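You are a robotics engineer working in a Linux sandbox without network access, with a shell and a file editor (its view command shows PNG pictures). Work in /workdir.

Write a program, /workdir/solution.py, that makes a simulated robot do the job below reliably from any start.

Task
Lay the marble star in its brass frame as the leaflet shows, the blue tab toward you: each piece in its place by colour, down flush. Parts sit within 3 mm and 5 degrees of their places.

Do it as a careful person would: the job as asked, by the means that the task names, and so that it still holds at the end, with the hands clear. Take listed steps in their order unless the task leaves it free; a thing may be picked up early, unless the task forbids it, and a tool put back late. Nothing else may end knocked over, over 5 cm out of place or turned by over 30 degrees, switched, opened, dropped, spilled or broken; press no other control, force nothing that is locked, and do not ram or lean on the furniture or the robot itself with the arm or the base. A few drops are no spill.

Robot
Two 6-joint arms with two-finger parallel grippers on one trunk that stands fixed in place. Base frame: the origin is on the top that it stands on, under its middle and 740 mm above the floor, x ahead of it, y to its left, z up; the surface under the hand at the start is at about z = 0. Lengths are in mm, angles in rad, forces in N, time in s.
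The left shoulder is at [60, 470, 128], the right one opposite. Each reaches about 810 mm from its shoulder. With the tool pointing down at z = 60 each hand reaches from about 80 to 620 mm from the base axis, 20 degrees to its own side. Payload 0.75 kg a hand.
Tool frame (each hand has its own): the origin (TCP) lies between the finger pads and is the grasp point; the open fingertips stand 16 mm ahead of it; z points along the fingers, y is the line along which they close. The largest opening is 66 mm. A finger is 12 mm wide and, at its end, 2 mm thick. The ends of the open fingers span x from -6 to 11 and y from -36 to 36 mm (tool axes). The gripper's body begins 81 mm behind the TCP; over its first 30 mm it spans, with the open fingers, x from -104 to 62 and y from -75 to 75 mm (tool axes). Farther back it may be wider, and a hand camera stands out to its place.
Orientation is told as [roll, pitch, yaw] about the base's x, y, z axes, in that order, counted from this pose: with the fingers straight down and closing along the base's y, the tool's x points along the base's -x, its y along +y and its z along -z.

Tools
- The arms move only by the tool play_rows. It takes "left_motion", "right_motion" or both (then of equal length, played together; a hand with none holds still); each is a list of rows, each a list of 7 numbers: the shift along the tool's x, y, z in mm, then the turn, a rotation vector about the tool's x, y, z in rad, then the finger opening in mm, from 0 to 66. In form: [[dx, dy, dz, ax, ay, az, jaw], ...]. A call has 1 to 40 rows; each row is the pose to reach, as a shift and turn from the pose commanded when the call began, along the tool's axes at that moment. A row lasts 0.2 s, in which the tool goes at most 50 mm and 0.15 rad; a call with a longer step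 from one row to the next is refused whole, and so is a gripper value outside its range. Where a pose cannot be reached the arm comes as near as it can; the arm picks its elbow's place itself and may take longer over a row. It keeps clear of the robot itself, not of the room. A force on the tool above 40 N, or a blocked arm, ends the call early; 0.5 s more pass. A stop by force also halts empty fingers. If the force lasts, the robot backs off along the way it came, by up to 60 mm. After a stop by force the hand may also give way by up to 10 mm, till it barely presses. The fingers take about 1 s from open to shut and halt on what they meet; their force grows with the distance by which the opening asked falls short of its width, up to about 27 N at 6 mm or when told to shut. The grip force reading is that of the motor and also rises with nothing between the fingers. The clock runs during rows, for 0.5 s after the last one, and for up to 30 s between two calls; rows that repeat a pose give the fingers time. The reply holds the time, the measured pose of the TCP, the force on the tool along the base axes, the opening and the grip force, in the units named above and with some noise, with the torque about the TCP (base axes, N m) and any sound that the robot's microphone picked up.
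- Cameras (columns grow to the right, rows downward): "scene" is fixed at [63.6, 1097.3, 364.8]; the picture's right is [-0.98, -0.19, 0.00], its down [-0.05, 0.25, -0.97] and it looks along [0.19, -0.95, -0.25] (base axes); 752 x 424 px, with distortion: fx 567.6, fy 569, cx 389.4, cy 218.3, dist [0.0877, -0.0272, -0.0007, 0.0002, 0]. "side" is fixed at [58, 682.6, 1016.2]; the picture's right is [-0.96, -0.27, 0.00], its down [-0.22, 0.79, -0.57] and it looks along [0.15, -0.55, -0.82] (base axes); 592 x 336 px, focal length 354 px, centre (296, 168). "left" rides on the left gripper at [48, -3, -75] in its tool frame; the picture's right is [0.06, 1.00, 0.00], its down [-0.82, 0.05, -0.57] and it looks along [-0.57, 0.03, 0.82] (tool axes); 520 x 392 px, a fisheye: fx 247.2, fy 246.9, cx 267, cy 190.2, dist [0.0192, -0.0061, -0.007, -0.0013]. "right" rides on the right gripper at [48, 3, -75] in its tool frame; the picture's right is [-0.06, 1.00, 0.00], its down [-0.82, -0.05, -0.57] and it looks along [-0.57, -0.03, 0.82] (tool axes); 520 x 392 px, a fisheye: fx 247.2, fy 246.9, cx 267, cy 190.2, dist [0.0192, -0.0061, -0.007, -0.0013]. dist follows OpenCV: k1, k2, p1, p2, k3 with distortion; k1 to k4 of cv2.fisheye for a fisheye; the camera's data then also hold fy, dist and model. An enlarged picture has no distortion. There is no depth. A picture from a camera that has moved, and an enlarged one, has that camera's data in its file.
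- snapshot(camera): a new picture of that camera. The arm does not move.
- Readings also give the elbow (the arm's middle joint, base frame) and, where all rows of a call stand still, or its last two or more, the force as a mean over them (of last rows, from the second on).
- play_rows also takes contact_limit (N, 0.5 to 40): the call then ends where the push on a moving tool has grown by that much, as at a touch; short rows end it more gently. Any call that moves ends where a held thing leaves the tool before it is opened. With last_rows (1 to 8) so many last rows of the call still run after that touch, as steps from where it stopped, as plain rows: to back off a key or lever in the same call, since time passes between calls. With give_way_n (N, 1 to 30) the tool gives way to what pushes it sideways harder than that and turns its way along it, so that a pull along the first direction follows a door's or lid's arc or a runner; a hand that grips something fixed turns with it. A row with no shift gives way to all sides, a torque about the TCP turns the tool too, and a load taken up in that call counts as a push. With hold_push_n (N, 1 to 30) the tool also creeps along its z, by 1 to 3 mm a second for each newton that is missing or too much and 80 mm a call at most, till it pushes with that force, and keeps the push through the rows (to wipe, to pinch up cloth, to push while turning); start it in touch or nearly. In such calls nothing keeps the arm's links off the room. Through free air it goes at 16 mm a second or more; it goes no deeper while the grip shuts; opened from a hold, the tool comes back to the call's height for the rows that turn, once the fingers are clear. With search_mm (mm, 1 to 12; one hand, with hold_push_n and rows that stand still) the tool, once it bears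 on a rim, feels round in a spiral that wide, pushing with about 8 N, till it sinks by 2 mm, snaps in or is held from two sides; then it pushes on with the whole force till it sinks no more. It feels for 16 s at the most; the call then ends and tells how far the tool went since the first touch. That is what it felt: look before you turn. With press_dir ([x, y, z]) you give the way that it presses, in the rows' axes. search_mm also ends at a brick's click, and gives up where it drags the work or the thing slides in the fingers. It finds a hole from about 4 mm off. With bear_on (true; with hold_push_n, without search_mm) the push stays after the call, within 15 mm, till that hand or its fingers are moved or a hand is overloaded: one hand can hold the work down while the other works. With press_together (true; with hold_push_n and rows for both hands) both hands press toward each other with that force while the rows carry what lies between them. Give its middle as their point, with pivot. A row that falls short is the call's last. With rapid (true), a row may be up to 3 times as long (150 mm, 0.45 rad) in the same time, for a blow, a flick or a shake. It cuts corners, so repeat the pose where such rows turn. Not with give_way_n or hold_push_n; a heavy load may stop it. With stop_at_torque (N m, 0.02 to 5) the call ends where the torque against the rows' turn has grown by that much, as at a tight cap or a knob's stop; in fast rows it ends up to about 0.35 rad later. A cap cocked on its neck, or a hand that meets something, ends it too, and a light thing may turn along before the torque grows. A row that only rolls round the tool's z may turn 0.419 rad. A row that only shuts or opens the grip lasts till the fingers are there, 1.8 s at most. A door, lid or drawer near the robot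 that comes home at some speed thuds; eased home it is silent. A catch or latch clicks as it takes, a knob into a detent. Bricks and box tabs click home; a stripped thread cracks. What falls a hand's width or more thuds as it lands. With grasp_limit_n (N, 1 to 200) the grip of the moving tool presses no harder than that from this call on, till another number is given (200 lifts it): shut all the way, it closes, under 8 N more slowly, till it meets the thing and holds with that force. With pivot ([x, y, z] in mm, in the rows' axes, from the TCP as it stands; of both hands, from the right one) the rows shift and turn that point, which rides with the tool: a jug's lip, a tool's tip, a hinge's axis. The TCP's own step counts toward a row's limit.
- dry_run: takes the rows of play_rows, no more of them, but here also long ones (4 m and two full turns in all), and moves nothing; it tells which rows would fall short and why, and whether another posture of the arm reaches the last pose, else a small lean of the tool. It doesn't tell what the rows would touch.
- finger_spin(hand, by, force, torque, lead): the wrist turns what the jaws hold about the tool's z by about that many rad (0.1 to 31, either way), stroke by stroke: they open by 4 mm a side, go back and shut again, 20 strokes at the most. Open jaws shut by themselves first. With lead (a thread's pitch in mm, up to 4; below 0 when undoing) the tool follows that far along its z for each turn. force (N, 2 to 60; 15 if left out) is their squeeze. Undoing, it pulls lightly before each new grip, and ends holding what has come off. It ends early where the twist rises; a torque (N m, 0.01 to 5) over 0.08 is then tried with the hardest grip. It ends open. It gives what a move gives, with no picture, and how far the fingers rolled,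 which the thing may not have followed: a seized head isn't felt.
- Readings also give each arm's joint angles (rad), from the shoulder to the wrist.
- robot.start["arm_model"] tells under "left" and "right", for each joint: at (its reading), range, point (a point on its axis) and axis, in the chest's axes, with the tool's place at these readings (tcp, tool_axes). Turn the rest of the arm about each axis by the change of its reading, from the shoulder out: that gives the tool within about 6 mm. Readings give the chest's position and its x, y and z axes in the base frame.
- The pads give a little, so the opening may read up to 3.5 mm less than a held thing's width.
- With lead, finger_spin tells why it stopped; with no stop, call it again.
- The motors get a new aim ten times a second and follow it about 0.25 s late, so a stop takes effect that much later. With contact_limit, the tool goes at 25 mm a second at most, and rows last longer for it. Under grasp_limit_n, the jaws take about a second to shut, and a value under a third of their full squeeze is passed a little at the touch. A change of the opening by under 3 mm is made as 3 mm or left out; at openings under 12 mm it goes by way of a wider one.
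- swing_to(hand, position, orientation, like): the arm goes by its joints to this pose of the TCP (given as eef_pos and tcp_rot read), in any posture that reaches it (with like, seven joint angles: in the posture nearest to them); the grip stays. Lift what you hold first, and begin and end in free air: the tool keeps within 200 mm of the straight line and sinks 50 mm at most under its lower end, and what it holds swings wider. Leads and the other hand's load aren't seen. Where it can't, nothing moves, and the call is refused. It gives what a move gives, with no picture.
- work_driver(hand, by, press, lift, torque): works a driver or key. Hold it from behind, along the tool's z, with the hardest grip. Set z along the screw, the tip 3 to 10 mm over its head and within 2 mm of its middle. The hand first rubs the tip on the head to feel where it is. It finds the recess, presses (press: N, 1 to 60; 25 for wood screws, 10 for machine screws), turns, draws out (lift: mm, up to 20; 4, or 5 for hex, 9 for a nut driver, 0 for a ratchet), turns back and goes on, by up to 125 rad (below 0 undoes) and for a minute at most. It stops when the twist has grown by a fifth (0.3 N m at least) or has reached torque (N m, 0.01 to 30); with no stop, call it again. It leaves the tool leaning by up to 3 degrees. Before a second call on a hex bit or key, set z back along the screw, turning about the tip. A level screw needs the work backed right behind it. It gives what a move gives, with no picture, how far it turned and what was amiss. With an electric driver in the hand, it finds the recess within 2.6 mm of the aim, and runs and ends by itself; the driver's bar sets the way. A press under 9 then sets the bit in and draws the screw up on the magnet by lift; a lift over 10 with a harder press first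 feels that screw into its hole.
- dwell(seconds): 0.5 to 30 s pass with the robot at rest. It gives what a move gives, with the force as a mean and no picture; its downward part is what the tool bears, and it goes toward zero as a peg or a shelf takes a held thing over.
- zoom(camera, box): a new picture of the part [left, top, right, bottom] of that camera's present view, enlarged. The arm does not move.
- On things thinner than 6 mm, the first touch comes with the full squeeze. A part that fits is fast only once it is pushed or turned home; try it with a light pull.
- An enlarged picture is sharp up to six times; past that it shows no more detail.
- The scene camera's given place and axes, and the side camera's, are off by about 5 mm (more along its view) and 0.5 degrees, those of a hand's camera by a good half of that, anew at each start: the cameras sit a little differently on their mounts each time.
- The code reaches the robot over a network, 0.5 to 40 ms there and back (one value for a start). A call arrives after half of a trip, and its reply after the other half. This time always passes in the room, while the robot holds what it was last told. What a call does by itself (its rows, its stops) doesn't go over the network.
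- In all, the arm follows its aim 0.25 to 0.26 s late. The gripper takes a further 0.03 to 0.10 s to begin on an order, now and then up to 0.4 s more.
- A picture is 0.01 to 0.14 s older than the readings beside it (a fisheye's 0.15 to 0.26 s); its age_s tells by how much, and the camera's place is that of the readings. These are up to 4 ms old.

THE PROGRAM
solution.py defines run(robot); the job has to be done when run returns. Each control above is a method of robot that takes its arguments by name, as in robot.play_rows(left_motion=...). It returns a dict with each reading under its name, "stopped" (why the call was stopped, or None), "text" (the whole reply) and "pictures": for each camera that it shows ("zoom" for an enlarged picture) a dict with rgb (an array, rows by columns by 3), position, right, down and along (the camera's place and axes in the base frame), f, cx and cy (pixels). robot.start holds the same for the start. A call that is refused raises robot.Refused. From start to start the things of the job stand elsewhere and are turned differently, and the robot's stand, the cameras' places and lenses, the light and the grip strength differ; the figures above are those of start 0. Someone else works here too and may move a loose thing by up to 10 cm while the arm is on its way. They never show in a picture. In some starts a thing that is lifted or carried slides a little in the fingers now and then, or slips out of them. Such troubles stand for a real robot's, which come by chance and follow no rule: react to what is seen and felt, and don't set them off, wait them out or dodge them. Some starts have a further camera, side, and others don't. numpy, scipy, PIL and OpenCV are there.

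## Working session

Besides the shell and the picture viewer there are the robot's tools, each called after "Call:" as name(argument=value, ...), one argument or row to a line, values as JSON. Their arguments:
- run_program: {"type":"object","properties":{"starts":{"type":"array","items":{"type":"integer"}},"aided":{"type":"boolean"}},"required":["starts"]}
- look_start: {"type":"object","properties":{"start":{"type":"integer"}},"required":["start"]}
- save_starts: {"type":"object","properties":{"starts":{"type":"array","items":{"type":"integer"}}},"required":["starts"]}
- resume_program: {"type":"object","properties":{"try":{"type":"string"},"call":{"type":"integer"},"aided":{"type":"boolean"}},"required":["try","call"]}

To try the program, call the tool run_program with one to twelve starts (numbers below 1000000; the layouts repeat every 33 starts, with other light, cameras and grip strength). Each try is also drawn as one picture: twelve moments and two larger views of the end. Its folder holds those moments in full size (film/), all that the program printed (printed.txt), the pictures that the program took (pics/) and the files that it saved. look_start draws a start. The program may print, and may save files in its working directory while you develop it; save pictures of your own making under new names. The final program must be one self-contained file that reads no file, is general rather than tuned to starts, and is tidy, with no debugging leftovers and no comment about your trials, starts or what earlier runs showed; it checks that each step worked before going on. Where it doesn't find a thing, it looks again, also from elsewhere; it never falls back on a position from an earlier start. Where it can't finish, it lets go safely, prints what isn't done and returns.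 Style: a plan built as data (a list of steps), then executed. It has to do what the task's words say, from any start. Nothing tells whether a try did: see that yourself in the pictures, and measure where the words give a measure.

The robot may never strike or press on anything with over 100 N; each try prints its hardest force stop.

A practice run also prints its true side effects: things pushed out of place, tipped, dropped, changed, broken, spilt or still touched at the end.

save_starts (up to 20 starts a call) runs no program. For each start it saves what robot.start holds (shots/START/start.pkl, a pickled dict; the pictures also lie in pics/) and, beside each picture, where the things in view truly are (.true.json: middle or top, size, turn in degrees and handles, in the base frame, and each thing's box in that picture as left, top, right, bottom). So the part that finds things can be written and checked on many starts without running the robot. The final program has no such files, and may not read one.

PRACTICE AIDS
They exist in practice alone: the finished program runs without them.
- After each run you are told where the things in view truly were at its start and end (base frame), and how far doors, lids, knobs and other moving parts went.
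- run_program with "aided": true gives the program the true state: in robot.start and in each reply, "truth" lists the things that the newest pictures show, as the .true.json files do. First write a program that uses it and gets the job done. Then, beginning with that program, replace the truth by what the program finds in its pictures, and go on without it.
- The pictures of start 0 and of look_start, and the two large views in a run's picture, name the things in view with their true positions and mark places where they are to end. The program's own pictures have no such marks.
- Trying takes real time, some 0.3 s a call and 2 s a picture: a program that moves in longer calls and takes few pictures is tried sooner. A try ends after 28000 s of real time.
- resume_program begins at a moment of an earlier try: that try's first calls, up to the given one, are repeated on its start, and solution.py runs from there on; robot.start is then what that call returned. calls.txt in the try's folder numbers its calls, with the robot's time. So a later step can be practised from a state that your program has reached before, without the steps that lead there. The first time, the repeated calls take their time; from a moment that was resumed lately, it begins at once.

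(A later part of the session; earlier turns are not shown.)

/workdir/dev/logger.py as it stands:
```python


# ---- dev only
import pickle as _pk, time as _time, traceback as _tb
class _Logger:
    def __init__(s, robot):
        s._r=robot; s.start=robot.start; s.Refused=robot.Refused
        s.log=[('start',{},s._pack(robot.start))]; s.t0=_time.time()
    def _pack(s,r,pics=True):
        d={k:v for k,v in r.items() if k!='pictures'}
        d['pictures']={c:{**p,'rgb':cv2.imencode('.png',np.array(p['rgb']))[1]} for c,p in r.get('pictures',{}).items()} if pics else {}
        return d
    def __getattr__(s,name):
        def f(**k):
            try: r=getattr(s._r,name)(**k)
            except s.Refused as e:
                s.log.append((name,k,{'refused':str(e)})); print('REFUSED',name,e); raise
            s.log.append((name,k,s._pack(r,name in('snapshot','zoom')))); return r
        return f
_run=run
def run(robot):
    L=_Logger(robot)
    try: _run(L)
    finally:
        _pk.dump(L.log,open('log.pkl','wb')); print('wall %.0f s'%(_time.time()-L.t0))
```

View /workdir/view/z.png

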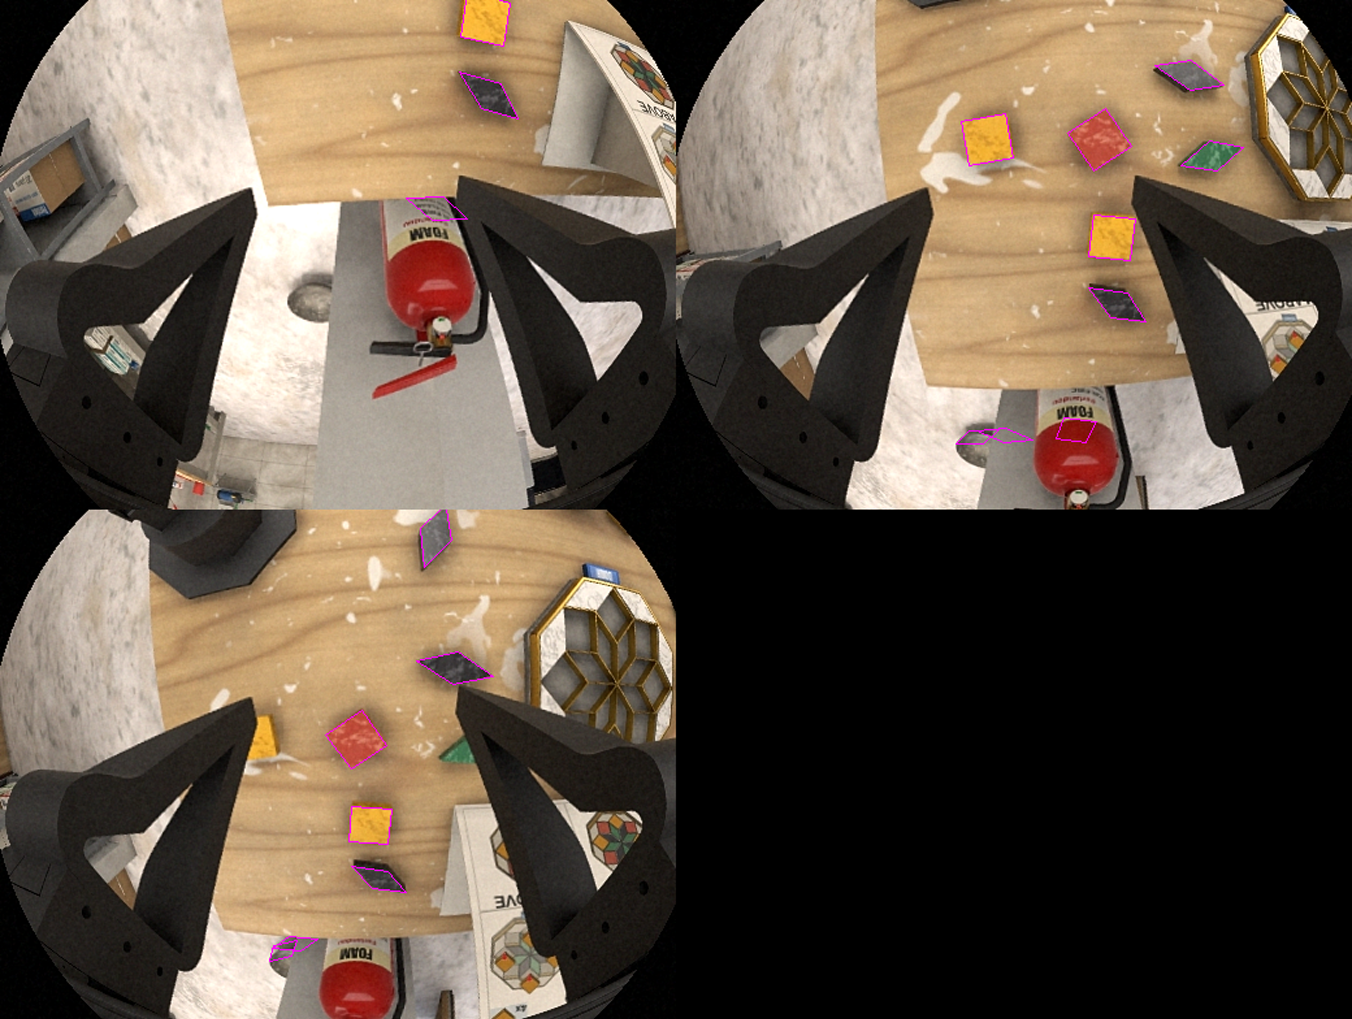

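```bash
cd /workdir && ls && wc -l src/* && cat build.sh && cat src/1_geometry* 
```

```text
build.sh
dev
pics
runs
shots
solution.py
src
start0
view
  150 src/1_geometry.py
  283 src/2_vision.py
  205 src/3_pieces.py
  297 src/4_arm.py
  264 src/5_scene.py
  355 src/6_job.py
 1554 total
#!/bin/bash
cd /workdir
if [ "$1" = final ]; then cat src/*.py > solution.py; else cat src/*.py dev/trace.py $@ dev/logger.py > solution.py; fi
python -c "import ast;ast.parse(open('/workdir/solution.py').read())" && wc -l solution.py
"""Lay the marble star in its brass frame as the leaflet shows.

The hand cameras find the frame, the leaflet and the pieces, and calibrate the arms against the frame.
The leaflet gives the plan, a list of steps; each step picks a piece, steers it into its pocket by eye
and checks that it lies flush. Lengths are in mm, angles in rad; poses are 4 x 4 matrices.
"""
from dataclasses import dataclass
from itertools import chain, product

import cv2
import numpy as np
from scipy.ndimage import gaussian_filter
from scipy.optimize import least_squares
from scipy.spatial.transform import Rotation

# ---------------------------------------------------------------- geometry

DOWN = np.diag([-1.0, 1.0, -1.0])      # tool axes with the fingers straight down
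UP = np.array([0.0, 0.0, 1.0])


def pose(R=np.eye(3), p=(0, 0, 0)):
    T = np.eye(4)
    T[:3, :3], T[:3, 3] = R, p
    return T


def inverse(T):
    return pose(T[:3, :3].T, -T[:3, :3].T @ T[:3, 3])


def apply(T, X):
    return np.asarray(X) @ T[:3, :3].T + T[:3, 3]


def turn(w):
    return Rotation.from_rotvec(w).as_matrix()


def screw(x):
    """The pose given by a shift x[:3] and a rotation vector x[3:]."""
    return pose(turn(x[3:]), x[:3])


def unscrew(T):
    return np.r_[T[:3, 3], Rotation.from_matrix(T[:3, :3]).as_rotvec()]


def flat(x, y, z, yaw=0.0):
    return pose(turn(UP * yaw), (x, y, z))


def raised(T, dz):
    return flat(0, 0, dz) @ T


def yaw_of(T):
    return np.arctan2(T[1, 0], T[0, 0])


def tilt_of(T):
    return np.arccos(min(1.0, abs(T[2, 2])))


def wrap(angle, period=2 * np.pi):
    return (angle + period / 2) % period - period / 2


def unit(v):
    return v / (np.linalg.norm(v, axis=-1, keepdims=True) + 1e-12)


def at_height(xy, z):
    return np.concatenate([xy, np.full(np.shape(xy)[:-1] + (1,), float(z))], -1)


def normals(polygon):
    """Outward normals of the sides of an anticlockwise convex polygon."""
    d = unit(np.roll(polygon, -1, 0) - polygon)
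    return np.stack([d[:, 1], -d[:, 0]], 1)


def inset(polygon, margin):
    n = normals(polygon)
    m = np.roll(n, 1, 0)
    return polygon - margin * (n + m) / (1 + (n * m).sum(1, keepdims=True))


def depth_in(polygon, X):
    """How far points lie inside a convex polygon; below zero outside."""
    n = normals(polygon)
    return ((polygon * n).sum(1) - np.asarray(X)[..., :2] @ n.T).min(-1)


def rhombus(side, angle):
    a, b = side * np.cos(angle / 2), side * np.sin(angle / 2)
    return np.array([[a, 0], [0, b], [-a, 0], [0, -b]])


# ---------------------------------------------------------------- the things of the job

SIDE = 52.0             # side of every cell of the frame, between the middles of its strips
THICK = 18.0            # thickness of a piece
BEVEL = 0.6
STRIP_HALF = 1.0
STRIP_TOP = -4.0        # below the flush level, which is the frame's z = 0
FLUSH_Z = 30.0          # flush level above the table
FRAME_RADIUS = 142.0


@dataclass(eq=False)
class Shape:
    """A piece's outline about the middle of its top face."""
    name: str
    cell: np.ndarray
    period: float

    def __post_init__(self):
        self.outline = inset(self.cell, 1.5)
        self.width = 2 * float(depth_in(self.outline, np.zeros(2)))
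        self.rim = at_height(np.linspace(self.outline, np.roll(self.outline, 1, 0), 6).reshape(-1, 2), 0)
        rings = ((BEVEL, 0), (0, -BEVEL), (0, BEVEL - THICK), (BEVEL, -THICK))
        self.corners = np.concatenate([at_height(inset(self.outline, margin), z) for margin, z in rings])


DIAMOND = Shape("diamond", rhombus(SIDE, np.pi / 4), np.pi)
SQUARE = Shape("square", rhombus(SIDE, np.pi / 2), np.pi / 2)
SHAPES = {"green": DIAMOND, "black": DIAMOND, "yellow": SQUARE, "red": SQUARE}


@dataclass(eq=False)
class Cell:
    """A cell of the frame; the frame's x points away from the blue tab."""
    shape: Shape
    radius: float
    bearing: float
    twist: float = 0.0

    def __post_init__(self):
        self.pose = flat(0, 0, 0, self.bearing) @ flat(self.radius, 0, 0, self.twist)
        self.polygon = apply(self.pose, at_height(self.shape.cell, 0))[:, :2]


EIGHTH = np.pi / 4
POCKETS = ([Cell(DIAMOND, SIDE * np.cos(EIGHTH / 2), (k + 0.5) * EIGHTH) for k in range(8)]
           + [Cell(SQUARE, SIDE * (1 + np.sqrt(0.5)), k * EIGHTH) for k in range(8)])
BORDER = [Cell(DIAMOND, SIDE * (2 * np.cos(EIGHTH / 2) + np.sin(EIGHTH / 2)), (k + 0.5) * EIGHTH, np.pi / 2)
          for k in range(8)]
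```

```bash
cd /workdir && cat src/4_arm* 
```

```text
# ---------------------------------------------------------------- the arms

JOINTS = [0, 1, 3, 4, 5, 6]             # the readings hold a seventh joint that does not move
FRICTION = np.array([4.0, 15.0, 8.0, 6.0, 7.0, 5.0]) * 1e-3     # half the dead band of each joint
SAG = np.array([0.0, 2.2, 2.0, 2.0, 2.0, 0.0]) * 1e-3           # rad per N m of gravity
MAX_REACH = 597.0                       # shoulder to wrist, with the elbow still a little bent


class Chain:
    """An arm's kinematics, from the robot's own model of it."""

    def __init__(self, start, hand):
        model, chest = start["arm_model"][hand], np.array(start["chest position"])
        self.home = np.array(model["at"])[JOINTS]
        self.limits = np.array(model["range"])[JOINTS]
        self.pivots = np.array(model["point"])[JOINTS] + chest
        self.axes = unit(np.array(model["axis"])[JOINTS])
        self.tool = pose(Rotation.from_matrix(np.array(model["tool_axes"]).T).as_matrix(), model["tcp"] + chest)
        self.shoulder = self.pivots[1]
        self.wrist = apply(inverse(self.tool), self.pivots[4])

    def links(self, q):
        """The tool's pose, and each joint's axis and pivot."""
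        T, axes, pivots = np.eye(4), np.empty((6, 3)), np.empty((6, 3))
        for j, R in enumerate(turn(self.axes * (q - self.home)[:, None])):
            axes[j], pivots[j] = T[:3, :3] @ self.axes[j], apply(T, self.pivots[j])
            T = T @ pose(R, self.pivots[j] - R @ self.pivots[j])
        return T @ self.tool, axes, pivots

    def forward(self, q):
        return self.links(q)[0]

    def linearised(self, q, goal):
        """The tool's Jacobian and its way to the goal."""
        T, axes, pivots = self.links(q)
        way = np.r_[goal[:3, 3] - T[:3, 3], unscrew(goal @ inverse(T))[3:]]
        return np.r_[np.cross(axes, T[:3, 3] - pivots).T, axes.T], way

    def solve(self, goal, q):
        for _ in range(40):
            change = np.linalg.lstsq(*self.linearised(q, goal), rcond=None)[0]
            q = q + change * min(1.0, 0.25 / (abs(change).max() + 1e-12))
            if abs(change).max() < 1e-5:
                return q
        return None

    def posture(self, goal):
        """Elbow-up joint angles for a tool that points downward, or None if it is out of reach."""
        out = apply(goal, self.wrist) - self.shoulder
        if not 135 < np.linalg.norm(out) < MAX_REACH + 4:
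            return None
        bearing = np.arctan2(out[1], out[0])
        bend = 2 * np.arccos(np.linalg.norm(out) / 606)
        lift = np.pi / 2 - np.arctan2(out[2], np.hypot(*out[:2])) - bend / 2 - 0.197
        roll = wrap(yaw_of(goal @ pose(DOWN)) - bearing)
        return self.solve(goal, np.array([bearing * self.axes[0, 2], lift, bend + 0.197, 0,
                                          np.pi - lift - bend - 0.197, roll * np.sign(self.axes[5, 2])]))

    def allows(self, q, margin=0.06):
        return q is not None and bool(np.all((q > self.limits[:, 0] + margin) & (q < self.limits[:, 1] - margin)))

    def gravity(self, q, load=0.0):
        """The torque of gravity about each joint in N m, with a load in kg."""
        T, axes, pivots = self.links(q)
        torque = np.zeros(6)
        for mass, centre, carriers in ((0.8, (pivots[1] + pivots[2]) / 2, 2), (0.9, pivots[3], 4),
                                       (0.9, apply(T, [0, 0, -120]), 6), (load, T[:3, 3], 6)):
            torque[:carriers] -= 9.81e-3 * mass * np.cross(axes, centre - pivots)[:carriers, 2]
        return torque


class Mishap(Exception):
    """Something did not go as meant; the step can be tried again."""


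class Arm:
    """One arm. Its poses are those of the real tool: the readings, corrected by the calibration."""

    def __init__(self, robot, hand):
        self.robot, self.hand = robot, hand
        self.side = 1 if hand == "left" else -1
        self.chain = Chain(robot.start, hand)
        self.reply = robot.start
        self.stand, self.offsets = np.eye(4), np.zeros(6)
        self.drift = np.zeros(6)
        self.gains = np.ones(3)
        self.load = 0.0
        self.jaw = OPEN
        self.mount = self.finger_mount = inverse(self.read_pose()) @ picture_pose(robot.start["pictures"][hand])
        self.command = None
        self.q = self.read_joints()

    def read(self, name):
        return np.array(self.reply[f"{self.hand}_{name}"])

    def read_pose(self):
        return pose(Rotation.from_euler("xyz", self.read("tcp_rot")).as_matrix() @ DOWN, self.read("eef_pos"))

    def read_joints(self):
        """The joint angles that best agree with both their coarse readings and the tool's finer one."""
        q = self.read("joint angles")[JOINTS]
        J, way = self.chain.linearised(q, self.read_pose())
        weight = np.array([10, 10, 10, 1500, 1500, 1500])
        return q + np.linalg.lstsq(np.r_[J * weight[:, None], 1500 * np.eye(6)], np.r_[way * weight, np.zeros(6)],
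                                   rcond=None)[0]

    @property
    def gap(self):
        return float(self.read("finger_gap"))

    @property
    def tool(self):
        return self.tool_at(self.q)

    def tool_at(self, q):
        return self.stand @ self.chain.forward(q + self.offsets)

    def joints_for(self, tool):
        q = self.chain.posture(inverse(self.stand) @ tool)
        return None if q is None else q - self.offsets

    def reach_for(self, tool):
        return np.linalg.norm(apply(inverse(self.stand) @ tool, self.chain.wrist) - self.chain.shoulder)

    def reaches(self, tool):
        return self.reach_for(tool) < MAX_REACH and self.chain.allows(self.joints_for(tool))

    def within_reach(self, tool):
        """The pose, drawn toward the shoulder as far as need be."""
        inward = flat(*(4 * unit((self.chain.shoulder - tool[:3, 3]) * [1, 1, 0])))
        for _ in range(150):
            if self.reach_for(tool) < MAX_REACH - 2:
                break
            tool = inward @ tool
        return tool

    def aim_for(self, q, push=0.0):
        """The command that brings the joints to q and bears down with the push, apart from friction."""
        return q - SAG * self.chain.gravity(q, self.load - push / 9.81) - self.drift

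    def shoot(self):
        return Shot(self, self.robot.snapshot(camera=self.hand)["pictures"][self.hand], self.q, self.gap)

    def look(self):
        return self.shoot().view()

    def learn_camera(self, shots):
        """Find how the camera sits on the hand from the fingers in its pictures, and balance its colours."""
        errors = []
        for shot in shots:
            tool = self.tool_at(shot.q)
            fingers = fit_fingers(View(shot.picture, tool @ self.mount, self.gains), tool, shot.gap).pose
            errors.append(unscrew(inverse(fingers @ self.mount) @ tool @ self.mount))
        self.mount = self.finger_mount = self.mount @ screw(np.median(errors, 0))
        self.gains = white_balance([shot.view() for shot in shots])

    def note(self, reply):
        self.reply = reply
        self.q = self.read_joints()

    def take_command(self, lift=0.0):
        """Give the arm a known command, near where it stands."""
        aim = self.chain.forward(self.aim_for(self.q))
        self.command = raised(aim, lift)
        angles = Rotation.from_matrix(self.command[:3, :3] @ DOWN).as_euler("xyz")
        self.note(self.robot.swing_to(hand=self.hand, position=self.command[:3, 3].tolist(),
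                                      orientation=angles.tolist(), like=self.read("joint angles").tolist()))

    def play(self, aims, **options):
        """Command the joint angles one after the other, a row each."""
        poses = []
        for q in aims:
            last = poses[-1] if poses else self.command
            way = unscrew(inverse(last) @ self.chain.forward(q))
            parts = int(max(np.linalg.norm(way[:3]) / 48, np.linalg.norm(way[3:]) / 0.145)) + 1
            poses += [last @ screw(way * (k + 1) / parts) for k in range(parts)]
        while poses:
            rows = []
            for T in poses[:40]:
                row = unscrew(inverse(self.command) @ T)
                if np.linalg.norm(row[3:]) > 2.5:
                    break
                rows.append([*row.tolist(), float(self.jaw)])
            self.note(self.robot.play_rows(**{self.hand + "_motion": rows}, **options))
            self.command, poses = poses[len(rows) - 1], poses[len(rows):]
            if self.reply["stopped"]:
                reason = self.reply["stopped"]
                self.take_command(lift=8)
                raise Mishap(reason)

    def bearing(self, point):
        return np.arctan2(*(point - self.chain.shoulder)[1::-1])

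    def line(self, start, goal, stride=30.0):
        """Tool poses along the straight way to the goal, with the wrist rolling evenly inside its range."""
        def split(T):
            axis = np.cross(-UP, T[:3, 2])
            lean = unit(axis) * tilt_of(T)
            return np.r_[T[:3, 3], lean, wrap(yaw_of(turn(-lean) @ T[:3, :3] @ DOWN) - self.bearing(T[:3, 3]))]

        a, b = split(start), split(goal)
        count = max(1, int(np.ceil(np.linalg.norm(b[:3] - a[:3]) / stride)))
        while True:
            way = [pose(turn(x[3:6]) @ turn(UP * (self.bearing(x[:3]) + x[6])) @ DOWN, x[:3])
                   for x in np.linspace(a, b, count + 1)]
            if max(np.linalg.norm(unscrew(inverse(A) @ B)[3:]) for A, B in zip(way, way[1:])) < 0.11:
                return way[1:]
            count += 1 + count // 4

    def move(self, *tools, stride=30.0, push=0.0):
        """Go through the poses in straight lines, leading each joint by its friction."""
        way = [self.tool]
        for tool in tools:
            way += self.line(way[-1], tool, stride)
        q, lead, aims = self.q, np.zeros(6), []
        for tool in way[1:]:
            last, q = q, self.joints_for(tool)
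            if q is None:
                q = last
            lead = np.clip(lead + 2 * (q - last), -0.8 * FRICTION, 0.8 * FRICTION)
            aims.append(self.aim_for(q, push) + lead)
        self.play(aims + aims[-1:])

    def settle(self, tool, rows=24, free=True):
        """Come to rest at a pose close by: a dying tremble of the command cancels the joints' friction."""
        q = self.joints_for(tool)
        start, aim = self.aim_for(self.q), self.aim_for(q)
        k = np.arange(rows)[:, None]
        tremble = FRICTION * (1.35 - 0.95 * k / rows) * (-1.0) ** (k // 2)
        self.play([*(start + (aim - start) * np.minimum(1, (k + 1) / (0.4 * rows)) + tremble), aim, aim])
        if free:
            self.drift += 0.3 * np.clip(self.q - q, -0.006, 0.006)

    def grip(self, jaw):
        self.jaw = jaw
        self.play([self.chain.solve(self.command, self.q)] * 2)


def picture_pose(picture):
    axes = np.array([picture["right"], picture["down"], picture["along"]]).T
    return pose(Rotation.from_matrix(axes).as_matrix(), picture["position"])


@dataclass
class Shot:
    """A picture from a hand, with the arm's joint angles and finger gap."""
    arm: Arm
    picture: dict
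    q: np.ndarray
    gap: float

    def view(self):
        tool = self.arm.tool_at(self.q)
        view = View(self.picture, tool @ self.arm.mount, self.arm.gains)
        view.hide_fingers(tool, self.gap)
        return view


@dataclass
class Sighting:
    """The frame as a hand's camera saw it."""
    arm: Arm
    q: np.ndarray
    seen: np.ndarray        # the frame's pose in the camera's axes


def calibrate(sightings):
    """Fit each arm's joint offsets, camera mount and stand so that all sightings show one level frame; return it."""
    arms = list(dict.fromkeys(s.arm for s in sightings))
    first = sightings[0].arm.tool_at(sightings[0].q) @ sightings[0].arm.mount @ sightings[0].seen
    spread = np.repeat([0.015, 0.04, 0.4, 0.004, 3.0, 0.01], 3)

    def unpack(x):
        frame = flat(first[0, 3] + 10 * x[0], first[1, 3] + 10 * x[1], FLUSH_Z, yaw_of(first) + 0.01 * x[2])
        errors = {}
        for arm, v in zip(arms, x[3:].reshape(len(arms), -1) * spread):
            shoulder = flat(*arm.chain.shoulder)
            errors[arm] = v[:6], arm.finger_mount @ screw(v[6:12]), shoulder @ screw(v[12:]) @ inverse(shoulder)
        return frame, errors

    def misfit(x):
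        frame, errors = unpack(x)
        misses = [x[3:]]
        for s in sightings:
            offsets, mount, stand = errors[s.arm]
            tool = stand @ s.arm.chain.forward(s.q + offsets)
            misses.append(unscrew(inverse(tool) @ frame @ inverse(mount @ s.seen)) / np.repeat([0.35, 0.002], 3))
        return np.concatenate(misses)

    x = least_squares(misfit, np.zeros(3 + len(spread) * len(arms)), method="lm").x
    x = least_squares(misfit, x, loss="soft_l1", f_scale=2, max_nfev=10).x
    frame, errors = unpack(x)
    for arm in arms:
        arm.offsets, arm.mount, arm.stand = errors[arm]
    return frame
```

```bash
cd /workdir && cat src/5_scene* 
```

```text
# ---------------------------------------------------------------- the table and the ways across it

BITE = 7.0              # how far the fingertips reach down the sides of a piece
SPARE = 14.0            # how much wider than a piece the fingers come down
CARRY = 54.0            # height of a piece's underside on its way
TRAVEL_Z = CARRY + THICK - BITE + TIP_Z
PADS = flat(PAD_X, 0, TIP_Z - BITE / 2)


def tool_pose(x, y, z, yaw=0.0, pitch=0.0):
    return flat(x, y, z, yaw) @ pose(turn([0, pitch, 0]) @ DOWN)


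def hand_points(gap):
    """Points round the fingers and, with a margin, round the gripper's body and the wrist, in the tool's axes."""
    y = gap / 2
    boxes = [(-2, 9, y, 16), (-2, 9, y + 2, 16), (-4, 11, y + 4, 8), (-7, 15, y + 11, -5), (-16, 28, y + 38, -26),
             (-38, 42, 88, -55), (-38, 42, 88, -105), (-80, 70, 35, -62), (-130, 70, 35, -78), (-130, 70, 35, -125),
             (-45, 45, 45, -170), (-45, 45, 45, -225)]
    return np.array([[x, side * wide, z] for back, front, wide, z in boxes
                     for x in (back, (back + front) / 2, front) for side in (-1, 1)]
                    + [[x, 0, z] for back, front, _, z in boxes[7:] for x in (back, front)])


def fingertip(tool):
    """The lowest point of the shut fingers."""
    return min(apply(tool, hand_points(0)[:6]), key=lambda point: point[2])


def grip_on(shape, side, lean):
    """The tool's pose, in a piece's axes, that takes it by a pair of its sides."""
    n = normals(shape.outline)[side]
    return tool_pose(0, 0, 4 * abs(lean) - BITE, np.arctan2(n[1], n[0]) - np.pi / 2, lean) @ flat(-PAD_X, 0, -TIP_Z)


def touch_on(yaw, lean=0.0, cant=0.0):
    """The tool's pose, in a piece's axes, that sets the shut fingertips on its top."""
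    return tool_pose(0, 0, 5 * abs(lean), yaw, lean) @ pose(turn([cant, 0, 0])) @ flat(-PAD_X, 0, -TIP_Z)


def opening_for(shape):
    return min(OPEN, shape.width + SPARE)


def overhead(T):
    """A piece's pose, lifted to where it is carried."""
    return raised(T, max(12, CARRY + THICK - T[2, 3]))


class Scene:
    """What stands on the table, as far as it has been seen."""

    def __init__(self, arms):
        self.frame = self.sheet = None
        self.laid, self.loose = {}, []
        self.posts = [(0, 0, 52, 58), (0, 0, 36, 105), (-12, 0, 32, 190), (-45, 0, 40, 330)]    # x, y, radius, top
        for arm in arms:
            x, y, _ = arm.chain.shoulder
            self.posts += [(x, y, 106, 22), (x, y, 68, 78), (x, y, 50, 200), (x - 130, y, 70, 70)]

    def fixture_distance(self, X):
        """At most how far the points are from the robot's stand, the frame and the leaflet."""
        posts = list(self.posts)
        if self.frame is not None:
            posts += [(*self.frame[:2, 3], FRAME_RADIUS, FLUSH_Z), (*apply(self.frame, [-140, 0, 0])[:2], 28, 16)]
        distances = [np.maximum(np.hypot(X[..., 0] - x, X[..., 1] - y) - radius, X[..., 2] - top)
                     for x, y, radius, top in posts]
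        if self.sheet is not None:
            u, v, out = np.moveaxis(apply(inverse(self.sheet), X), -1, 0)
            distances.append(np.max([abs(u) - SHEET[2, 0] - 6, v - SHEET[2, 1] - 6, out], 0))
        return np.min(distances, 0)

    def clearance(self, X, but=None):
        """The least distance of the points from everything but one piece."""
        least = min(X[:, 2].min(), self.fixture_distance(X).min())
        for piece in self.loose:
            if piece is not but:
                local = apply(inverse(piece.pose), X)
                beside, above = -depth_in(piece.shape.outline, local), abs(local[:, 2] + THICK / 2) - THICK / 2
                least = min(least, np.maximum(beside, above).min())
        return least

    def bare(self, X):
        return (self.fixture_distance(X * [1, 1, 0]) > 0) & (abs(X[..., 1]) < 640) & (X[..., 0] > -40)

    def hide_fixtures(self, view):
        ring = np.stack([np.cos(np.arange(12) * np.pi / 6), np.sin(np.arange(12) * np.pi / 6)], 1)
        bodies = [np.concatenate([at_height([x, y] + radius * ring, z) for z in (0, top)])
                  for x, y, radius, top in self.posts if top < 110]
        for body in bodies + [apply(self.sheet, at_height(SHEET, 0))]:
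            if apply(inverse(view.camera), body)[:, 2].min() > 20:
                view.hidden |= view.mask(body)

    def pieces_in(self, view):
        self.hide_fixtures(view)
        return find_pieces(view, self.bare)

    def coloured(self, colour):
        return [piece for piece in self.loose if piece.colour == colour]

    def note(self, seen):
        """Keep a sighting of a piece in place of earlier ones at that spot; return its record."""
        there = [piece for piece in self.loose if np.linalg.norm(piece.place - seen.place) < 24]
        record = next((piece for piece in there if piece.colour == seen.colour), seen)
        record.pose = min(turns(seen.pose, seen.shape), key=lambda T: abs(yaw_of(inverse(record.pose) @ T)))
        self.loose = [piece for piece in self.loose if piece not in there] + [record]
        return record

    def review(self, view, wanted=None):
        """Bring the records up to date: note the pieces that show, and forget those that should but do not."""
        confirmed = [self.note(piece) for piece in self.pieces_in(view)]
        for piece in list(self.loose):
            if piece not in confirmed and (piece is wanted or in_plain_view(view, piece)):
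                fit = fit_piece(view, piece.shape, piece.pose, [8, 8, 3, 0.005, 0.005, 0.15], 10)
                if fit.support > 0.7 and stands_out(view, Piece(piece.colour, fit.pose)):
                    piece.pose = fit.pose
                else:
                    self.loose.remove(piece)

    def free_spots(self, near):
        """Places on the table with room for a piece and the fingers round it, the nearest first."""
        grid = at_height(np.mgrid[60:520:15, -400:401:15].reshape(2, -1).T, 0)
        room = self.fixture_distance(grid)
        for piece in self.loose:
            room = np.minimum(room, -depth_in(piece.shape.outline, apply(inverse(piece.pose), grid)))
        cost = np.linalg.norm(grid[:, :2] - near, axis=1) + 4 * np.maximum(0, 62 - room)
        return [grid[k, :2] for k in np.argsort(cost) if room[k] > 48]


@dataclass
class Route:
    """A way for one arm to bring a piece to a target pose."""
    cost: float
    arm: Arm
    piece: Piece
    grip: np.ndarray
    target: np.ndarray


class Planner:
    def __init__(self, arms, scene):
        self.arms, self.scene = arms, scene

    def strain(self, arm, piece, grip, but=None, slack=0):
        """How awkward it is to hold a piece at its pose; infinite if it cannot be done."""
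        ends = [piece.pose @ grip, overhead(piece.pose) @ grip]
        reach = max(arm.reach_for(T) for T in ends)
        if reach > MAX_REACH - 3 + 2 * slack:
            return np.inf
        points = np.concatenate([apply(T, hand_points(opening_for(piece.shape))) for T in ends])
        over_frame = np.linalg.norm(piece.place[:2] - self.scene.frame[:2, 3]) < FRAME_RADIUS
        room = self.scene.clearance(points[points[:, 2] > FLUSH_Z + 15] if over_frame else points, but)
        if room < 1 - slack:
            return np.inf
        joints = [arm.joints_for(T) for T in ends]
        if not all(arm.chain.allows(q, 0.12 - 0.03 * slack) for q in joints):
            return np.inf
        return max(0, reach - 570) / 15 + max(0, 9 - room) / 2 + 0.15 * joints[0][5] ** 2

    def route(self, pieces, targets, leans):
        """The easiest route for any of the pieces to any of the targets, or None."""
        best = Route(np.inf, None, None, None, None)
        for lean, arm, side in product(leans, self.arms, range(4)):
            grip, toll = grip_on(pieces[0].shape, side, lean), 4 * abs(lean)
            if toll >= best.cost:
                continue
            start, piece = min(((self.strain(arm, piece, grip, piece), piece) for piece in pieces), key=first)
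            if toll + start >= best.cost:
                continue
            end, target = self.easiest(arm, piece, grip, targets)
            if toll + start + end < best.cost:
                best = Route(toll + start + end, arm, piece, grip, target)
        return best if best.arm else None

    def easiest(self, arm, piece, grip, targets):
        return min(((self.strain(arm, Piece(piece.colour, T), grip, piece), T) for T in targets), key=first)

    def relay(self, pieces, targets):
        """A route to a spot on the table from which a piece can be brought to one of the targets."""
        shape, found = pieces[0].shape, []
        if all(self.strain(arm, piece, grip_on(shape, side, lean), piece) == np.inf
               for arm, piece, side, lean in product(self.arms, pieces, range(4), ALL_LEANS)):
            return None
        for x, y in self.scene.free_spots([130, 0])[:60]:
            for yaw in np.arange(0, shape.period, EIGHTH):
                spot = flat(x, y, THICK, yaw)
                onward = self.route([Piece(pieces[0].colour, spot)], targets, FINE_LEANS)
                route = onward and self.route(pieces, turns(spot, shape), ALL_LEANS)
                if route:
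                    found.append((route.cost + onward.cost, route))
            if len(found) >= 8:
                break
        return min(found, key=first)[1] if found else None

    def slide(self, pieces):
        """A route along which the fingertips can draw a piece over the table to where it is easy to take."""
        touches = [touch_on(*angles) for angles in
                   product(np.arange(16) * EIGHTH / 2, (-0.7, -0.5, -0.25, 0, 0.25, 0.5), (-0.3, 0, 0.3))]
        starts = [Route(self.strain(arm, piece, touch, piece) + tilt_of(touch), arm, piece, touch, None)
                  for arm, piece, touch in product(self.arms, pieces, touches)]
        starts = sorted((route for route in starts if route.cost < np.inf), key=lambda route: route.cost)
        for route, length, heading in product(starts[:6], (45, 75, 110, 150), np.arange(16) * EIGHTH / 2):
            arm, piece = route.arm, route.piece
            path = [Piece(piece.colour, flat(s * np.cos(heading), s * np.sin(heading), 0) @ piece.pose)
                    for s in np.linspace(0, length, 7)]
            rooms = [self.scene.clearance(apply(moved.pose, piece.shape.rim), piece) for moved in path]
            if (min(rooms) > min(5, rooms[0] - 0.5) and path[-1].place[0] < max(450, piece.place[0])
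                    and any(self.strain(arm, path[-1], grip_on(piece.shape, side, lean), piece) < 1.2
                            for side, lean in product(range(4), FINE_LEANS))
                    and all(self.strain(arm, moved, route.grip, piece) < route.cost + 2 for moved in path)):
                route.target = path[-1].pose
                return route
        return None

    def resting_place(self, arm, held):
        """Where on the table the arm can put down what it holds."""
        now, grip = arm.tool @ held.pose, inverse(held.pose)
        for x, y in self.scene.free_spots(now[:2, 3]):
            for swing in (0, 0.7, -0.7, 1.4, -1.4):
                spot = flat(x, y, THICK, yaw_of(now) + swing)
                if self.strain(arm, Piece(held.colour, spot), grip) < 2:
                    return spot
        raise Mishap("there is no room to put the piece down")

    def way(self, arm, goal, held=None):
        """Poses through which the hand, with the piece in it, gets to the goal and touches nothing."""
        points = hand_points(OPEN) if held is None else np.r_[hand_points(held.shape.width),
                                                              apply(held.pose, held.shape.corners)]
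        start = arm.tool

        def at_hub(T, radius, z, inward):
            bearing = -0.8 * arm.side if inward else arm.bearing(T[:3, 3])
            p = apply(flat(*arm.chain.shoulder[:2], z, bearing), [radius, 0, 0])
            return flat(*p, bearing - arm.bearing(T[:3, 3])) @ pose(T[:3, :3])

        def room(way):
            poses = [T for a, b in zip([start] + way, way) for T in arm.line(a, b, 20)]
            if not all(140 < arm.reach_for(T) < MAX_REACH + 4 for T in poses):
                return -np.inf
            return self.scene.clearance(np.concatenate([apply(T, points) for T in poses]))

        low = max(start[2, 3], goal[2, 3])
        ways = [[goal]]
        for z in (low, low + 60, low + 160):
            ways += [[at_hub(T, radius, z, False), goal] for T in (start, goal) for radius in (400, 300)]
            ways += [[at_hub(start, radius, z, inward), at_hub(goal, radius, z, inward), goal]
                     for inward in (False, True) for radius in (330, 260, 400)]
        enough = min(12, 0.7 * min(self.scene.clearance(apply(T, points)) for T in (start, goal)))
        return next((way for way in ways if room(way) > enough), None) or max(ways, key=room)


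FINE_LEANS = (0, 0.3, -0.3)
ALL_LEANS = FINE_LEANS + (0.55, -0.55)


def first(entry):
    return entry[0]


def turns(T, shape):
    """The poses in which a piece covers the same place."""
    return [T @ flat(0, 0, 0, yaw) for yaw in np.arange(0, 2 * np.pi - 0.1, shape.period)]
```

```bash
cd /workdir && cat src/6_job* 
```

```text
# ---------------------------------------------------------------- the job

# Poses of the left hand (x, y, z, yaw, pitch); the right hand's are their mirror images.
PARK = (320, 470, 280, 0, 0)
SURVEY = [(520, 440, 290, 0, -0.1), (520, 270, 300, 0, -0.3), (460, 360, 280, 0, 0.15), (390, 380, 280, 0, 0.35),
          (290, 300, 280, 0, 0.35), (190, 260, 280, 0, 0.35), (170, 130, 260, 0, 0.2), (300, 80, 220, 0, 0.35)]
SECOND_SURVEY = [(260, 60, 200, -1.2, 0), (130, 170, 200, -1.6, 0), (200, 250, 220, -2.4, 0),
                 (320, 230, 200, -1.5, 0), (320, 380, 220, 1.5, 0), (420, 300, 240, -0.8, 0),
                 (520, 440, 240, 0.3, -0.2), (400, 520, 230, 0.8, 0)]
# The same, but from the middle of the frame.
FRAME_LOOKS = [(0, 40, 130, -1.9, 0), (-60, 0, 90, -0.5, 0), (0, 70, 80, 0.9, 0), (30, 90, 100, -1.2, 0),
               (-70, -30, 140, 0.3, 0.15)]
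LEAFLET_LOOKS = [(10, 70, 230, -0.3, -0.9), (-30, 110, 250, -0.4, -0.85), (-20, 20, 200, -0.1, -0.7)]

# Heights of a piece's underside above the flush level on its way into the pocket.
HOVER, BRINK, CAUGHT, DEEP = 8.0, -1.5, -6.8, -9.0
TRIES = 10


class Failure(Exception):
    """The job cannot be finished."""


@dataclass
class Step:
    colour: str
    pocket: Cell

    def __str__(self):
        return f"{self.colour} {self.pocket.shape.name} at {np.degrees(self.pocket.bearing):.0f} degrees"


class Job:
    def __init__(self, robot):
        self.arms = [Arm(robot, hand) for hand in ("left", "right")]
        self.scene = Scene(self.arms)
        self.planner = Planner(self.arms, self.scene)
        self.arm = None             # the arm that is away from its parking place
        self.held = None            # the piece in its hand, with its pose in the tool's axes
        self.grip = None            # the grip by which it was taken

    # -------- moving about

    def station(self, arm, entry, origin=(0, 0)):
        """The pose for an entry of the tables above."""
        x, y, z, yaw, pitch = entry
        return arm.within_reach(tool_pose(origin[0] + x, origin[1] + y * arm.side, z, yaw * arm.side, pitch))

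    def rise(self, arm, z):
        if arm.tool[2, 3] < z - 5:
            arm.move(arm.within_reach(raised(arm.tool, z - arm.tool[2, 3])))

    def travel(self, arm, goal):
        if self.arm not in (None, arm):
            self.park()
        self.arm = arm
        self.rise(arm, TRAVEL_Z)
        if self.held is None:
            arm.jaw = OPEN
        arm.move(*self.planner.way(arm, goal, self.held), stride=30 if self.held else 42)

    def park(self):
        if self.arm:
            self.travel(self.arm, self.station(self.arm, PARK))
            self.arm = None

    def shoot(self, arm, entry, origin=(0, 0)):
        self.travel(arm, self.station(arm, entry, origin))
        return arm.shoot()

    # -------- getting to know the table

    def prepare(self):
        """Calibrate, find the frame, the leaflet and the pieces, and return the plan."""
        for arm in self.arms:
            arm.take_command()
            self.rise(arm, PARK[2])
            self.travel(arm, self.station(arm, PARK))
            self.arm = None
        survey, sightings, leaflet = [], [], None
        for arm in self.arms:
            shots = [self.shoot(arm, entry) for entry in SURVEY]
            arm.learn_camera(shots)
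            self.sight_frame(arm, shots, sightings)
            leaflet = leaflet or self.study_leaflet(arm)
            self.measure_frame(arm, sightings)
            survey += shots
        if leaflet is None:
            raise Failure("the leaflet could not be read")
        shot, (order, pattern) = leaflet
        self.locate_leaflet(shot.view())
        seen = [piece for shot in survey for piece in self.scene.pieces_in(shot.view())]
        for piece in sorted(seen, key=lambda piece: piece.merit):
            self.scene.note(piece)
        pockets = sorted(POCKETS, key=lambda cell: -max(
            np.linalg.norm((self.scene.frame @ cell.pose)[:3, 3] - arm.chain.shoulder) for arm in self.arms))
        return [Step(colour, cell) for colour in order for cell in pockets if pattern[cell] == colour]

    def sight_frame(self, arm, shots, sightings):
        for shot in chain(shots[::-1], (self.shoot(arm, entry) for entry in SECOND_SURVEY)):
            view = shot.view()
            frame = find_frame(view, {})
            if frame is not None:
                sightings.append(Sighting(arm, shot.q, inverse(view.camera) @ frame))
                self.scene.frame = calibrate(sightings)
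                return
        raise Failure("the frame was not found")

    def measure_frame(self, arm, sightings):
        """Calibrate the arm by looking at the frame from several sides."""
        for entry in FRAME_LOOKS:
            view = self.shoot(arm, entry, self.scene.frame[:2, 3]).view()
            fit = fit_frame(view, self.scene.frame, {}, (12, 8, 6, 4, 2, 2), (8, 8, 8, 0.04, 0.04, 0.04))
            if fit.support > 0.75 and fit.count > 100:
                sightings.append(Sighting(arm, arm.q, inverse(view.camera) @ fit.pose))
                self.scene.frame = calibrate(sightings)
        if sum(sighting.arm is arm for sighting in sightings) < 3:
            raise Failure(f"the {arm.hand} arm could not be calibrated")

    def locate_leaflet(self, view):
        sheet = find_leaflet(view, self.scene.frame)
        if sheet is not None:
            self.scene.sheet = sheet
        return sheet is not None

    def study_leaflet(self, arm):
        """A shot of the leaflet with what it says, or None."""
        for entry in LEAFLET_LOOKS:
            shot = self.shoot(arm, entry, self.scene.frame[:2, 3])
            reading = self.locate_leaflet(shot.view()) and read_leaflet(shot.view(), self.scene.sheet)
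            if reading:
                return shot, reading
        return None

    def nearest_arm(self, point):
        return min(self.arms, key=lambda arm: np.linalg.norm(point[:2] - arm.chain.shoulder[:2]))

    def look_round(self, arm, point):
        """Views of the table round a point, from above and from two sides."""
        for z, swing in ((190, 0), (150, 1.3), (150, -1.3)):
            looks = [arm.within_reach(tool_pose(*point[:2], z + up, arm.bearing(point) + swing, 0.25) @ flat(back, 0, 0))
                     for back in (-10, 40) for up in (0, 60, 120)]
            for tool in looks:
                if arm.reaches(tool) and self.scene.clearance(apply(tool, hand_points(OPEN))) > 15:
                    self.travel(arm, tool)
                    yield arm.look()
                    break

    def search(self, colour, count, near=None):
        """Look till so many loose pieces of the colour are known: round a point, then all over the table."""
        close = [] if near is None else self.look_round(self.nearest_arm(near), near)
        wide = (self.shoot(arm, entry).view() for table in (SURVEY, SECOND_SURVEY) for arm in self.arms for entry in table)
        for view in chain(close, wide):
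            self.scene.review(view)
            if len(self.scene.coloured(colour)) >= count:
                return
        raise Mishap(f"a {colour} piece cannot be found")

    # -------- handling a piece

    def approach(self, route):
        """Go above the route's piece and make sure that it is still there."""
        arm, piece = route.arm, route.piece
        count = len(self.scene.coloured(piece.colour))
        self.travel(arm, overhead(piece.pose) @ route.grip)
        self.scene.review(arm.look(), piece)
        if piece not in self.scene.loose:
            if len(self.scene.coloured(piece.colour)) < count:
                self.search(piece.colour, count, piece.place)
            raise Mishap("the piece is no longer where it was")
        if self.planner.strain(arm, piece, route.grip, piece, slack=2) == np.inf:
            raise Mishap("the piece cannot be taken that way")

    def slide(self, route):
        arm, piece, touch = route.arm, route.piece, route.grip
        self.approach(route)
        arm.jaw = 0.0
        arm.move(raised(piece.pose, 10) @ touch, stride=8)
        arm.move(raised(piece.pose, -2) @ touch, raised(route.target, -2) @ touch, stride=5, push=7)
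        piece.pose = route.target
        self.rise(arm, TRAVEL_Z)

    def pick(self, route):
        arm, piece, grip = route.arm, route.piece, route.grip
        self.approach(route)
        arm.jaw = opening_for(piece.shape)
        arm.move(raised(piece.pose, 16) @ grip)
        fit = fit_piece(arm.look(), piece.shape, piece.pose, [3, 3, 2, 0.005, 0.005, 0.05])
        if fit.support < 0.6:
            raise Mishap("the piece does not show between the fingers")
        piece.pose = fit.pose
        arm.settle(piece.pose @ grip, 16)
        arm.grip(0)
        if abs(arm.gap - piece.shape.width) > 3:
            raise Mishap("the fingers missed the piece")
        self.scene.loose.remove(piece)
        self.held, self.grip, arm.load = Piece(piece.colour, inverse(arm.tool) @ piece.pose), grip, 0.1
        self.rise(arm, TRAVEL_Z)

    def sight_held(self, view):
        """Measure how the piece sits between the fingers and leave it out of the view; tell if it was seen."""
        held, pads = self.held, self.arm.tool @ PADS
        seated = inverse(self.grip @ PADS)
        slide = unscrew(inverse(PADS) @ held.pose @ inverse(seated)) * [1, 0, 1, 0, 1, 0]

        def fit_from(dx, dz, dip):
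            axes = pads @ screw(slide + [dx, 0, dz, 0, dip, 0])
            return fit_piece(view, held.shape, axes @ seated, [2, 0.3, 2, 0.008, 0.03, 0.008], 4, axes)

        fit = fit_from(0, 0, 0)
        if fit.support < 0.75:
            fit = max([fit] + [fit_from(*x) for x in product((-5, 0, 5), (0, 4), (-0.15, 0, 0.15))],
                      key=lambda fit: fit.merit)
        if fit.support > 0.5:
            held.pose = inverse(self.arm.tool) @ fit.pose
            view.hidden |= view.mask(apply(fit.pose, held.shape.corners), 4)
        return fit.support > 0.5

    def release(self):
        self.arm.load = 0.0
        self.arm.grip(min(OPEN, self.held.shape.width + 10))
        self.held = None

    def put_down(self, spot):
        arm, held = self.arm, self.held
        self.travel(arm, overhead(spot) @ inverse(held.pose))
        self.sight_held(arm.look())
        arm.move(raised(spot, 1) @ inverse(held.pose), stride=12)
        self.release()
        self.scene.note(Piece(held.colour, spot))
        self.rise(arm, TRAVEL_Z)

    def sight_pockets(self, view, frame):
        """The frame's pose as this view shows it."""
        fit = fit_frame(view, frame, self.scene.laid)
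        if fit.support < 0.8:
            wider = fit_frame(view, frame, self.scene.laid, (14, 10, 6, 4, 2, 2), (8, 8, 5, 0.03, 0.03, 0.03))
            fit = max(fit, wider, key=lambda fit: fit.merit)
        if fit.support < 0.6 or fit.count < 40:
            raise Mishap("the frame does not show as it should")
        return fit.pose

    def insert(self, target):
        """Steer the held piece by eye till the pocket's strips have caught it, and let it sink home."""
        arm, held, frame = self.arm, self.held, self.scene.frame
        target = inverse(frame) @ target
        foot = at_height(held.shape.outline, -THICK)
        self.sight_held(arm.look())
        self.travel(arm, overhead(frame @ target) @ inverse(held.pose))
        height, waited = HOVER, 0
        for _ in range(16):
            arm.settle(raised(frame @ target, THICK + height) @ inverse(held.pose), free=height >= BRINK)
            view = arm.look()
            if not self.sight_held(view):
                raise Mishap("the piece sits askew in the fingers")
            frame = self.sight_pockets(view, frame)
            corners = apply(inverse(frame @ target) @ arm.tool @ held.pose, foot)
            miss, level = -depth_in(held.shape.outline, corners).min(), corners[:, 2].mean()
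            tips = apply(inverse(held.pose), hand_points(held.shape.width)[:6])
            deep = max(DEEP, 1 - THICK - tips[:, 2].min())
            if deep > CAUGHT:
                raise Mishap("the piece sits too deep in the fingers")
            if height < BRINK and level < CAUGHT:
                self.release()
                return frame
            if height == HOVER:
                height = BRINK if miss < 3.5 else HOVER
            elif height == BRINK:
                height, waited = (deep, 0) if miss < 0.8 + 0.25 * waited else (BRINK, waited + 1)
            else:
                height = height + deep - level if height > deep - 4.5 else BRINK
        raise Mishap("the piece does not go into its pocket")

    def check_seat(self, step, frame):
        """Whether the step's piece lies flush; if it may not, it is pressed home and its height is felt."""
        arm = self.arm
        arm.jaw = OPEN
        arm.move(arm.within_reach(raised(arm.tool, 35)))
        view = arm.look()
        frame = self.sight_pockets(view, frame)
        home = frame @ step.pocket.pose
        fit = fit_piece(view, step.pocket.shape, home, [1, 1, 5, 0.05, 0.05, 0.02])
        seat = inverse(home) @ fit.pose
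        if fit.support > 0.7 and seat[2, 3] < 1.8 and tilt_of(seat) < 0.06:
            return True
        touch = flat(*(home[:3, 3] - fingertip(arm.tool))) @ arm.tool
        arm.grip(0)
        arm.move(raised(touch, 12), raised(touch, -2), stride=6, push=8)
        frame = self.sight_pockets(arm.look(), frame)
        height = apply(inverse(frame), fingertip(arm.tool))[2]
        self.rise(arm, TRAVEL_Z)
        return height < 2

    # -------- a step of the plan

    def free_hand(self):
        """After a mishap: put down what the hand still holds, or find what it has lost."""
        arm, held = self.arm, self.held
        if held is None:
            if arm and arm.jaw == 0:
                arm.grip(OPEN)
            return
        arm.grip(0)
        if arm.gap > held.shape.width - 5:
            self.rise(arm, TRAVEL_Z)
            self.put_down(self.planner.resting_place(arm, held))
        else:
            self.release()
            self.search(held.colour, len(self.scene.coloured(held.colour)) + 1, arm.tool[:3, 3])

    def fetch(self, step):
        """Take up a piece for the step and return its pose to be. One that is awkward to get at is moved first."""
        for _ in range(4):
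            if not self.scene.coloured(step.colour):
                self.search(step.colour, 1)
            pieces = self.scene.coloured(step.colour)
            targets = turns(self.scene.frame @ step.pocket.pose, step.pocket.shape)
            if route := self.planner.route(pieces, targets, FINE_LEANS):
                self.pick(route)
                return route.target
            if route := self.planner.relay(pieces, targets):
                self.pick(route)
                self.put_down(route.target)
            elif route := self.planner.slide(pieces):
                self.slide(route)
            else:
                break
        raise Failure(f"no {step.colour} piece can be brought to its pocket")

    def lay(self, step):
        for _ in range(TRIES):
            try:
                self.free_hand()
                frame = self.insert(self.fetch(step))
                self.scene.laid[step.pocket] = step.colour
                if not self.check_seat(step, frame):
                    print(f"{step}: not flush")
                return
            except Mishap as mishap:
                print(f"{step}: {mishap}")
        raise Failure(f"the {step} could not be laid")


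def run(robot):
    job, plan = Job(robot), []
    try:
        plan = job.prepare()
        for step in plan:
            job.lay(step)
    except (Failure, Mishap, robot.Refused) as trouble:
        print(f"Stopped: {trouble}")
    job.free_hand()
    job.park()
    undone = [str(step) for step in plan if step.pocket not in job.scene.laid]
    print("The star is laid." if plan and not undone else "Not done: " + (", ".join(undone) or "the whole star"))
```

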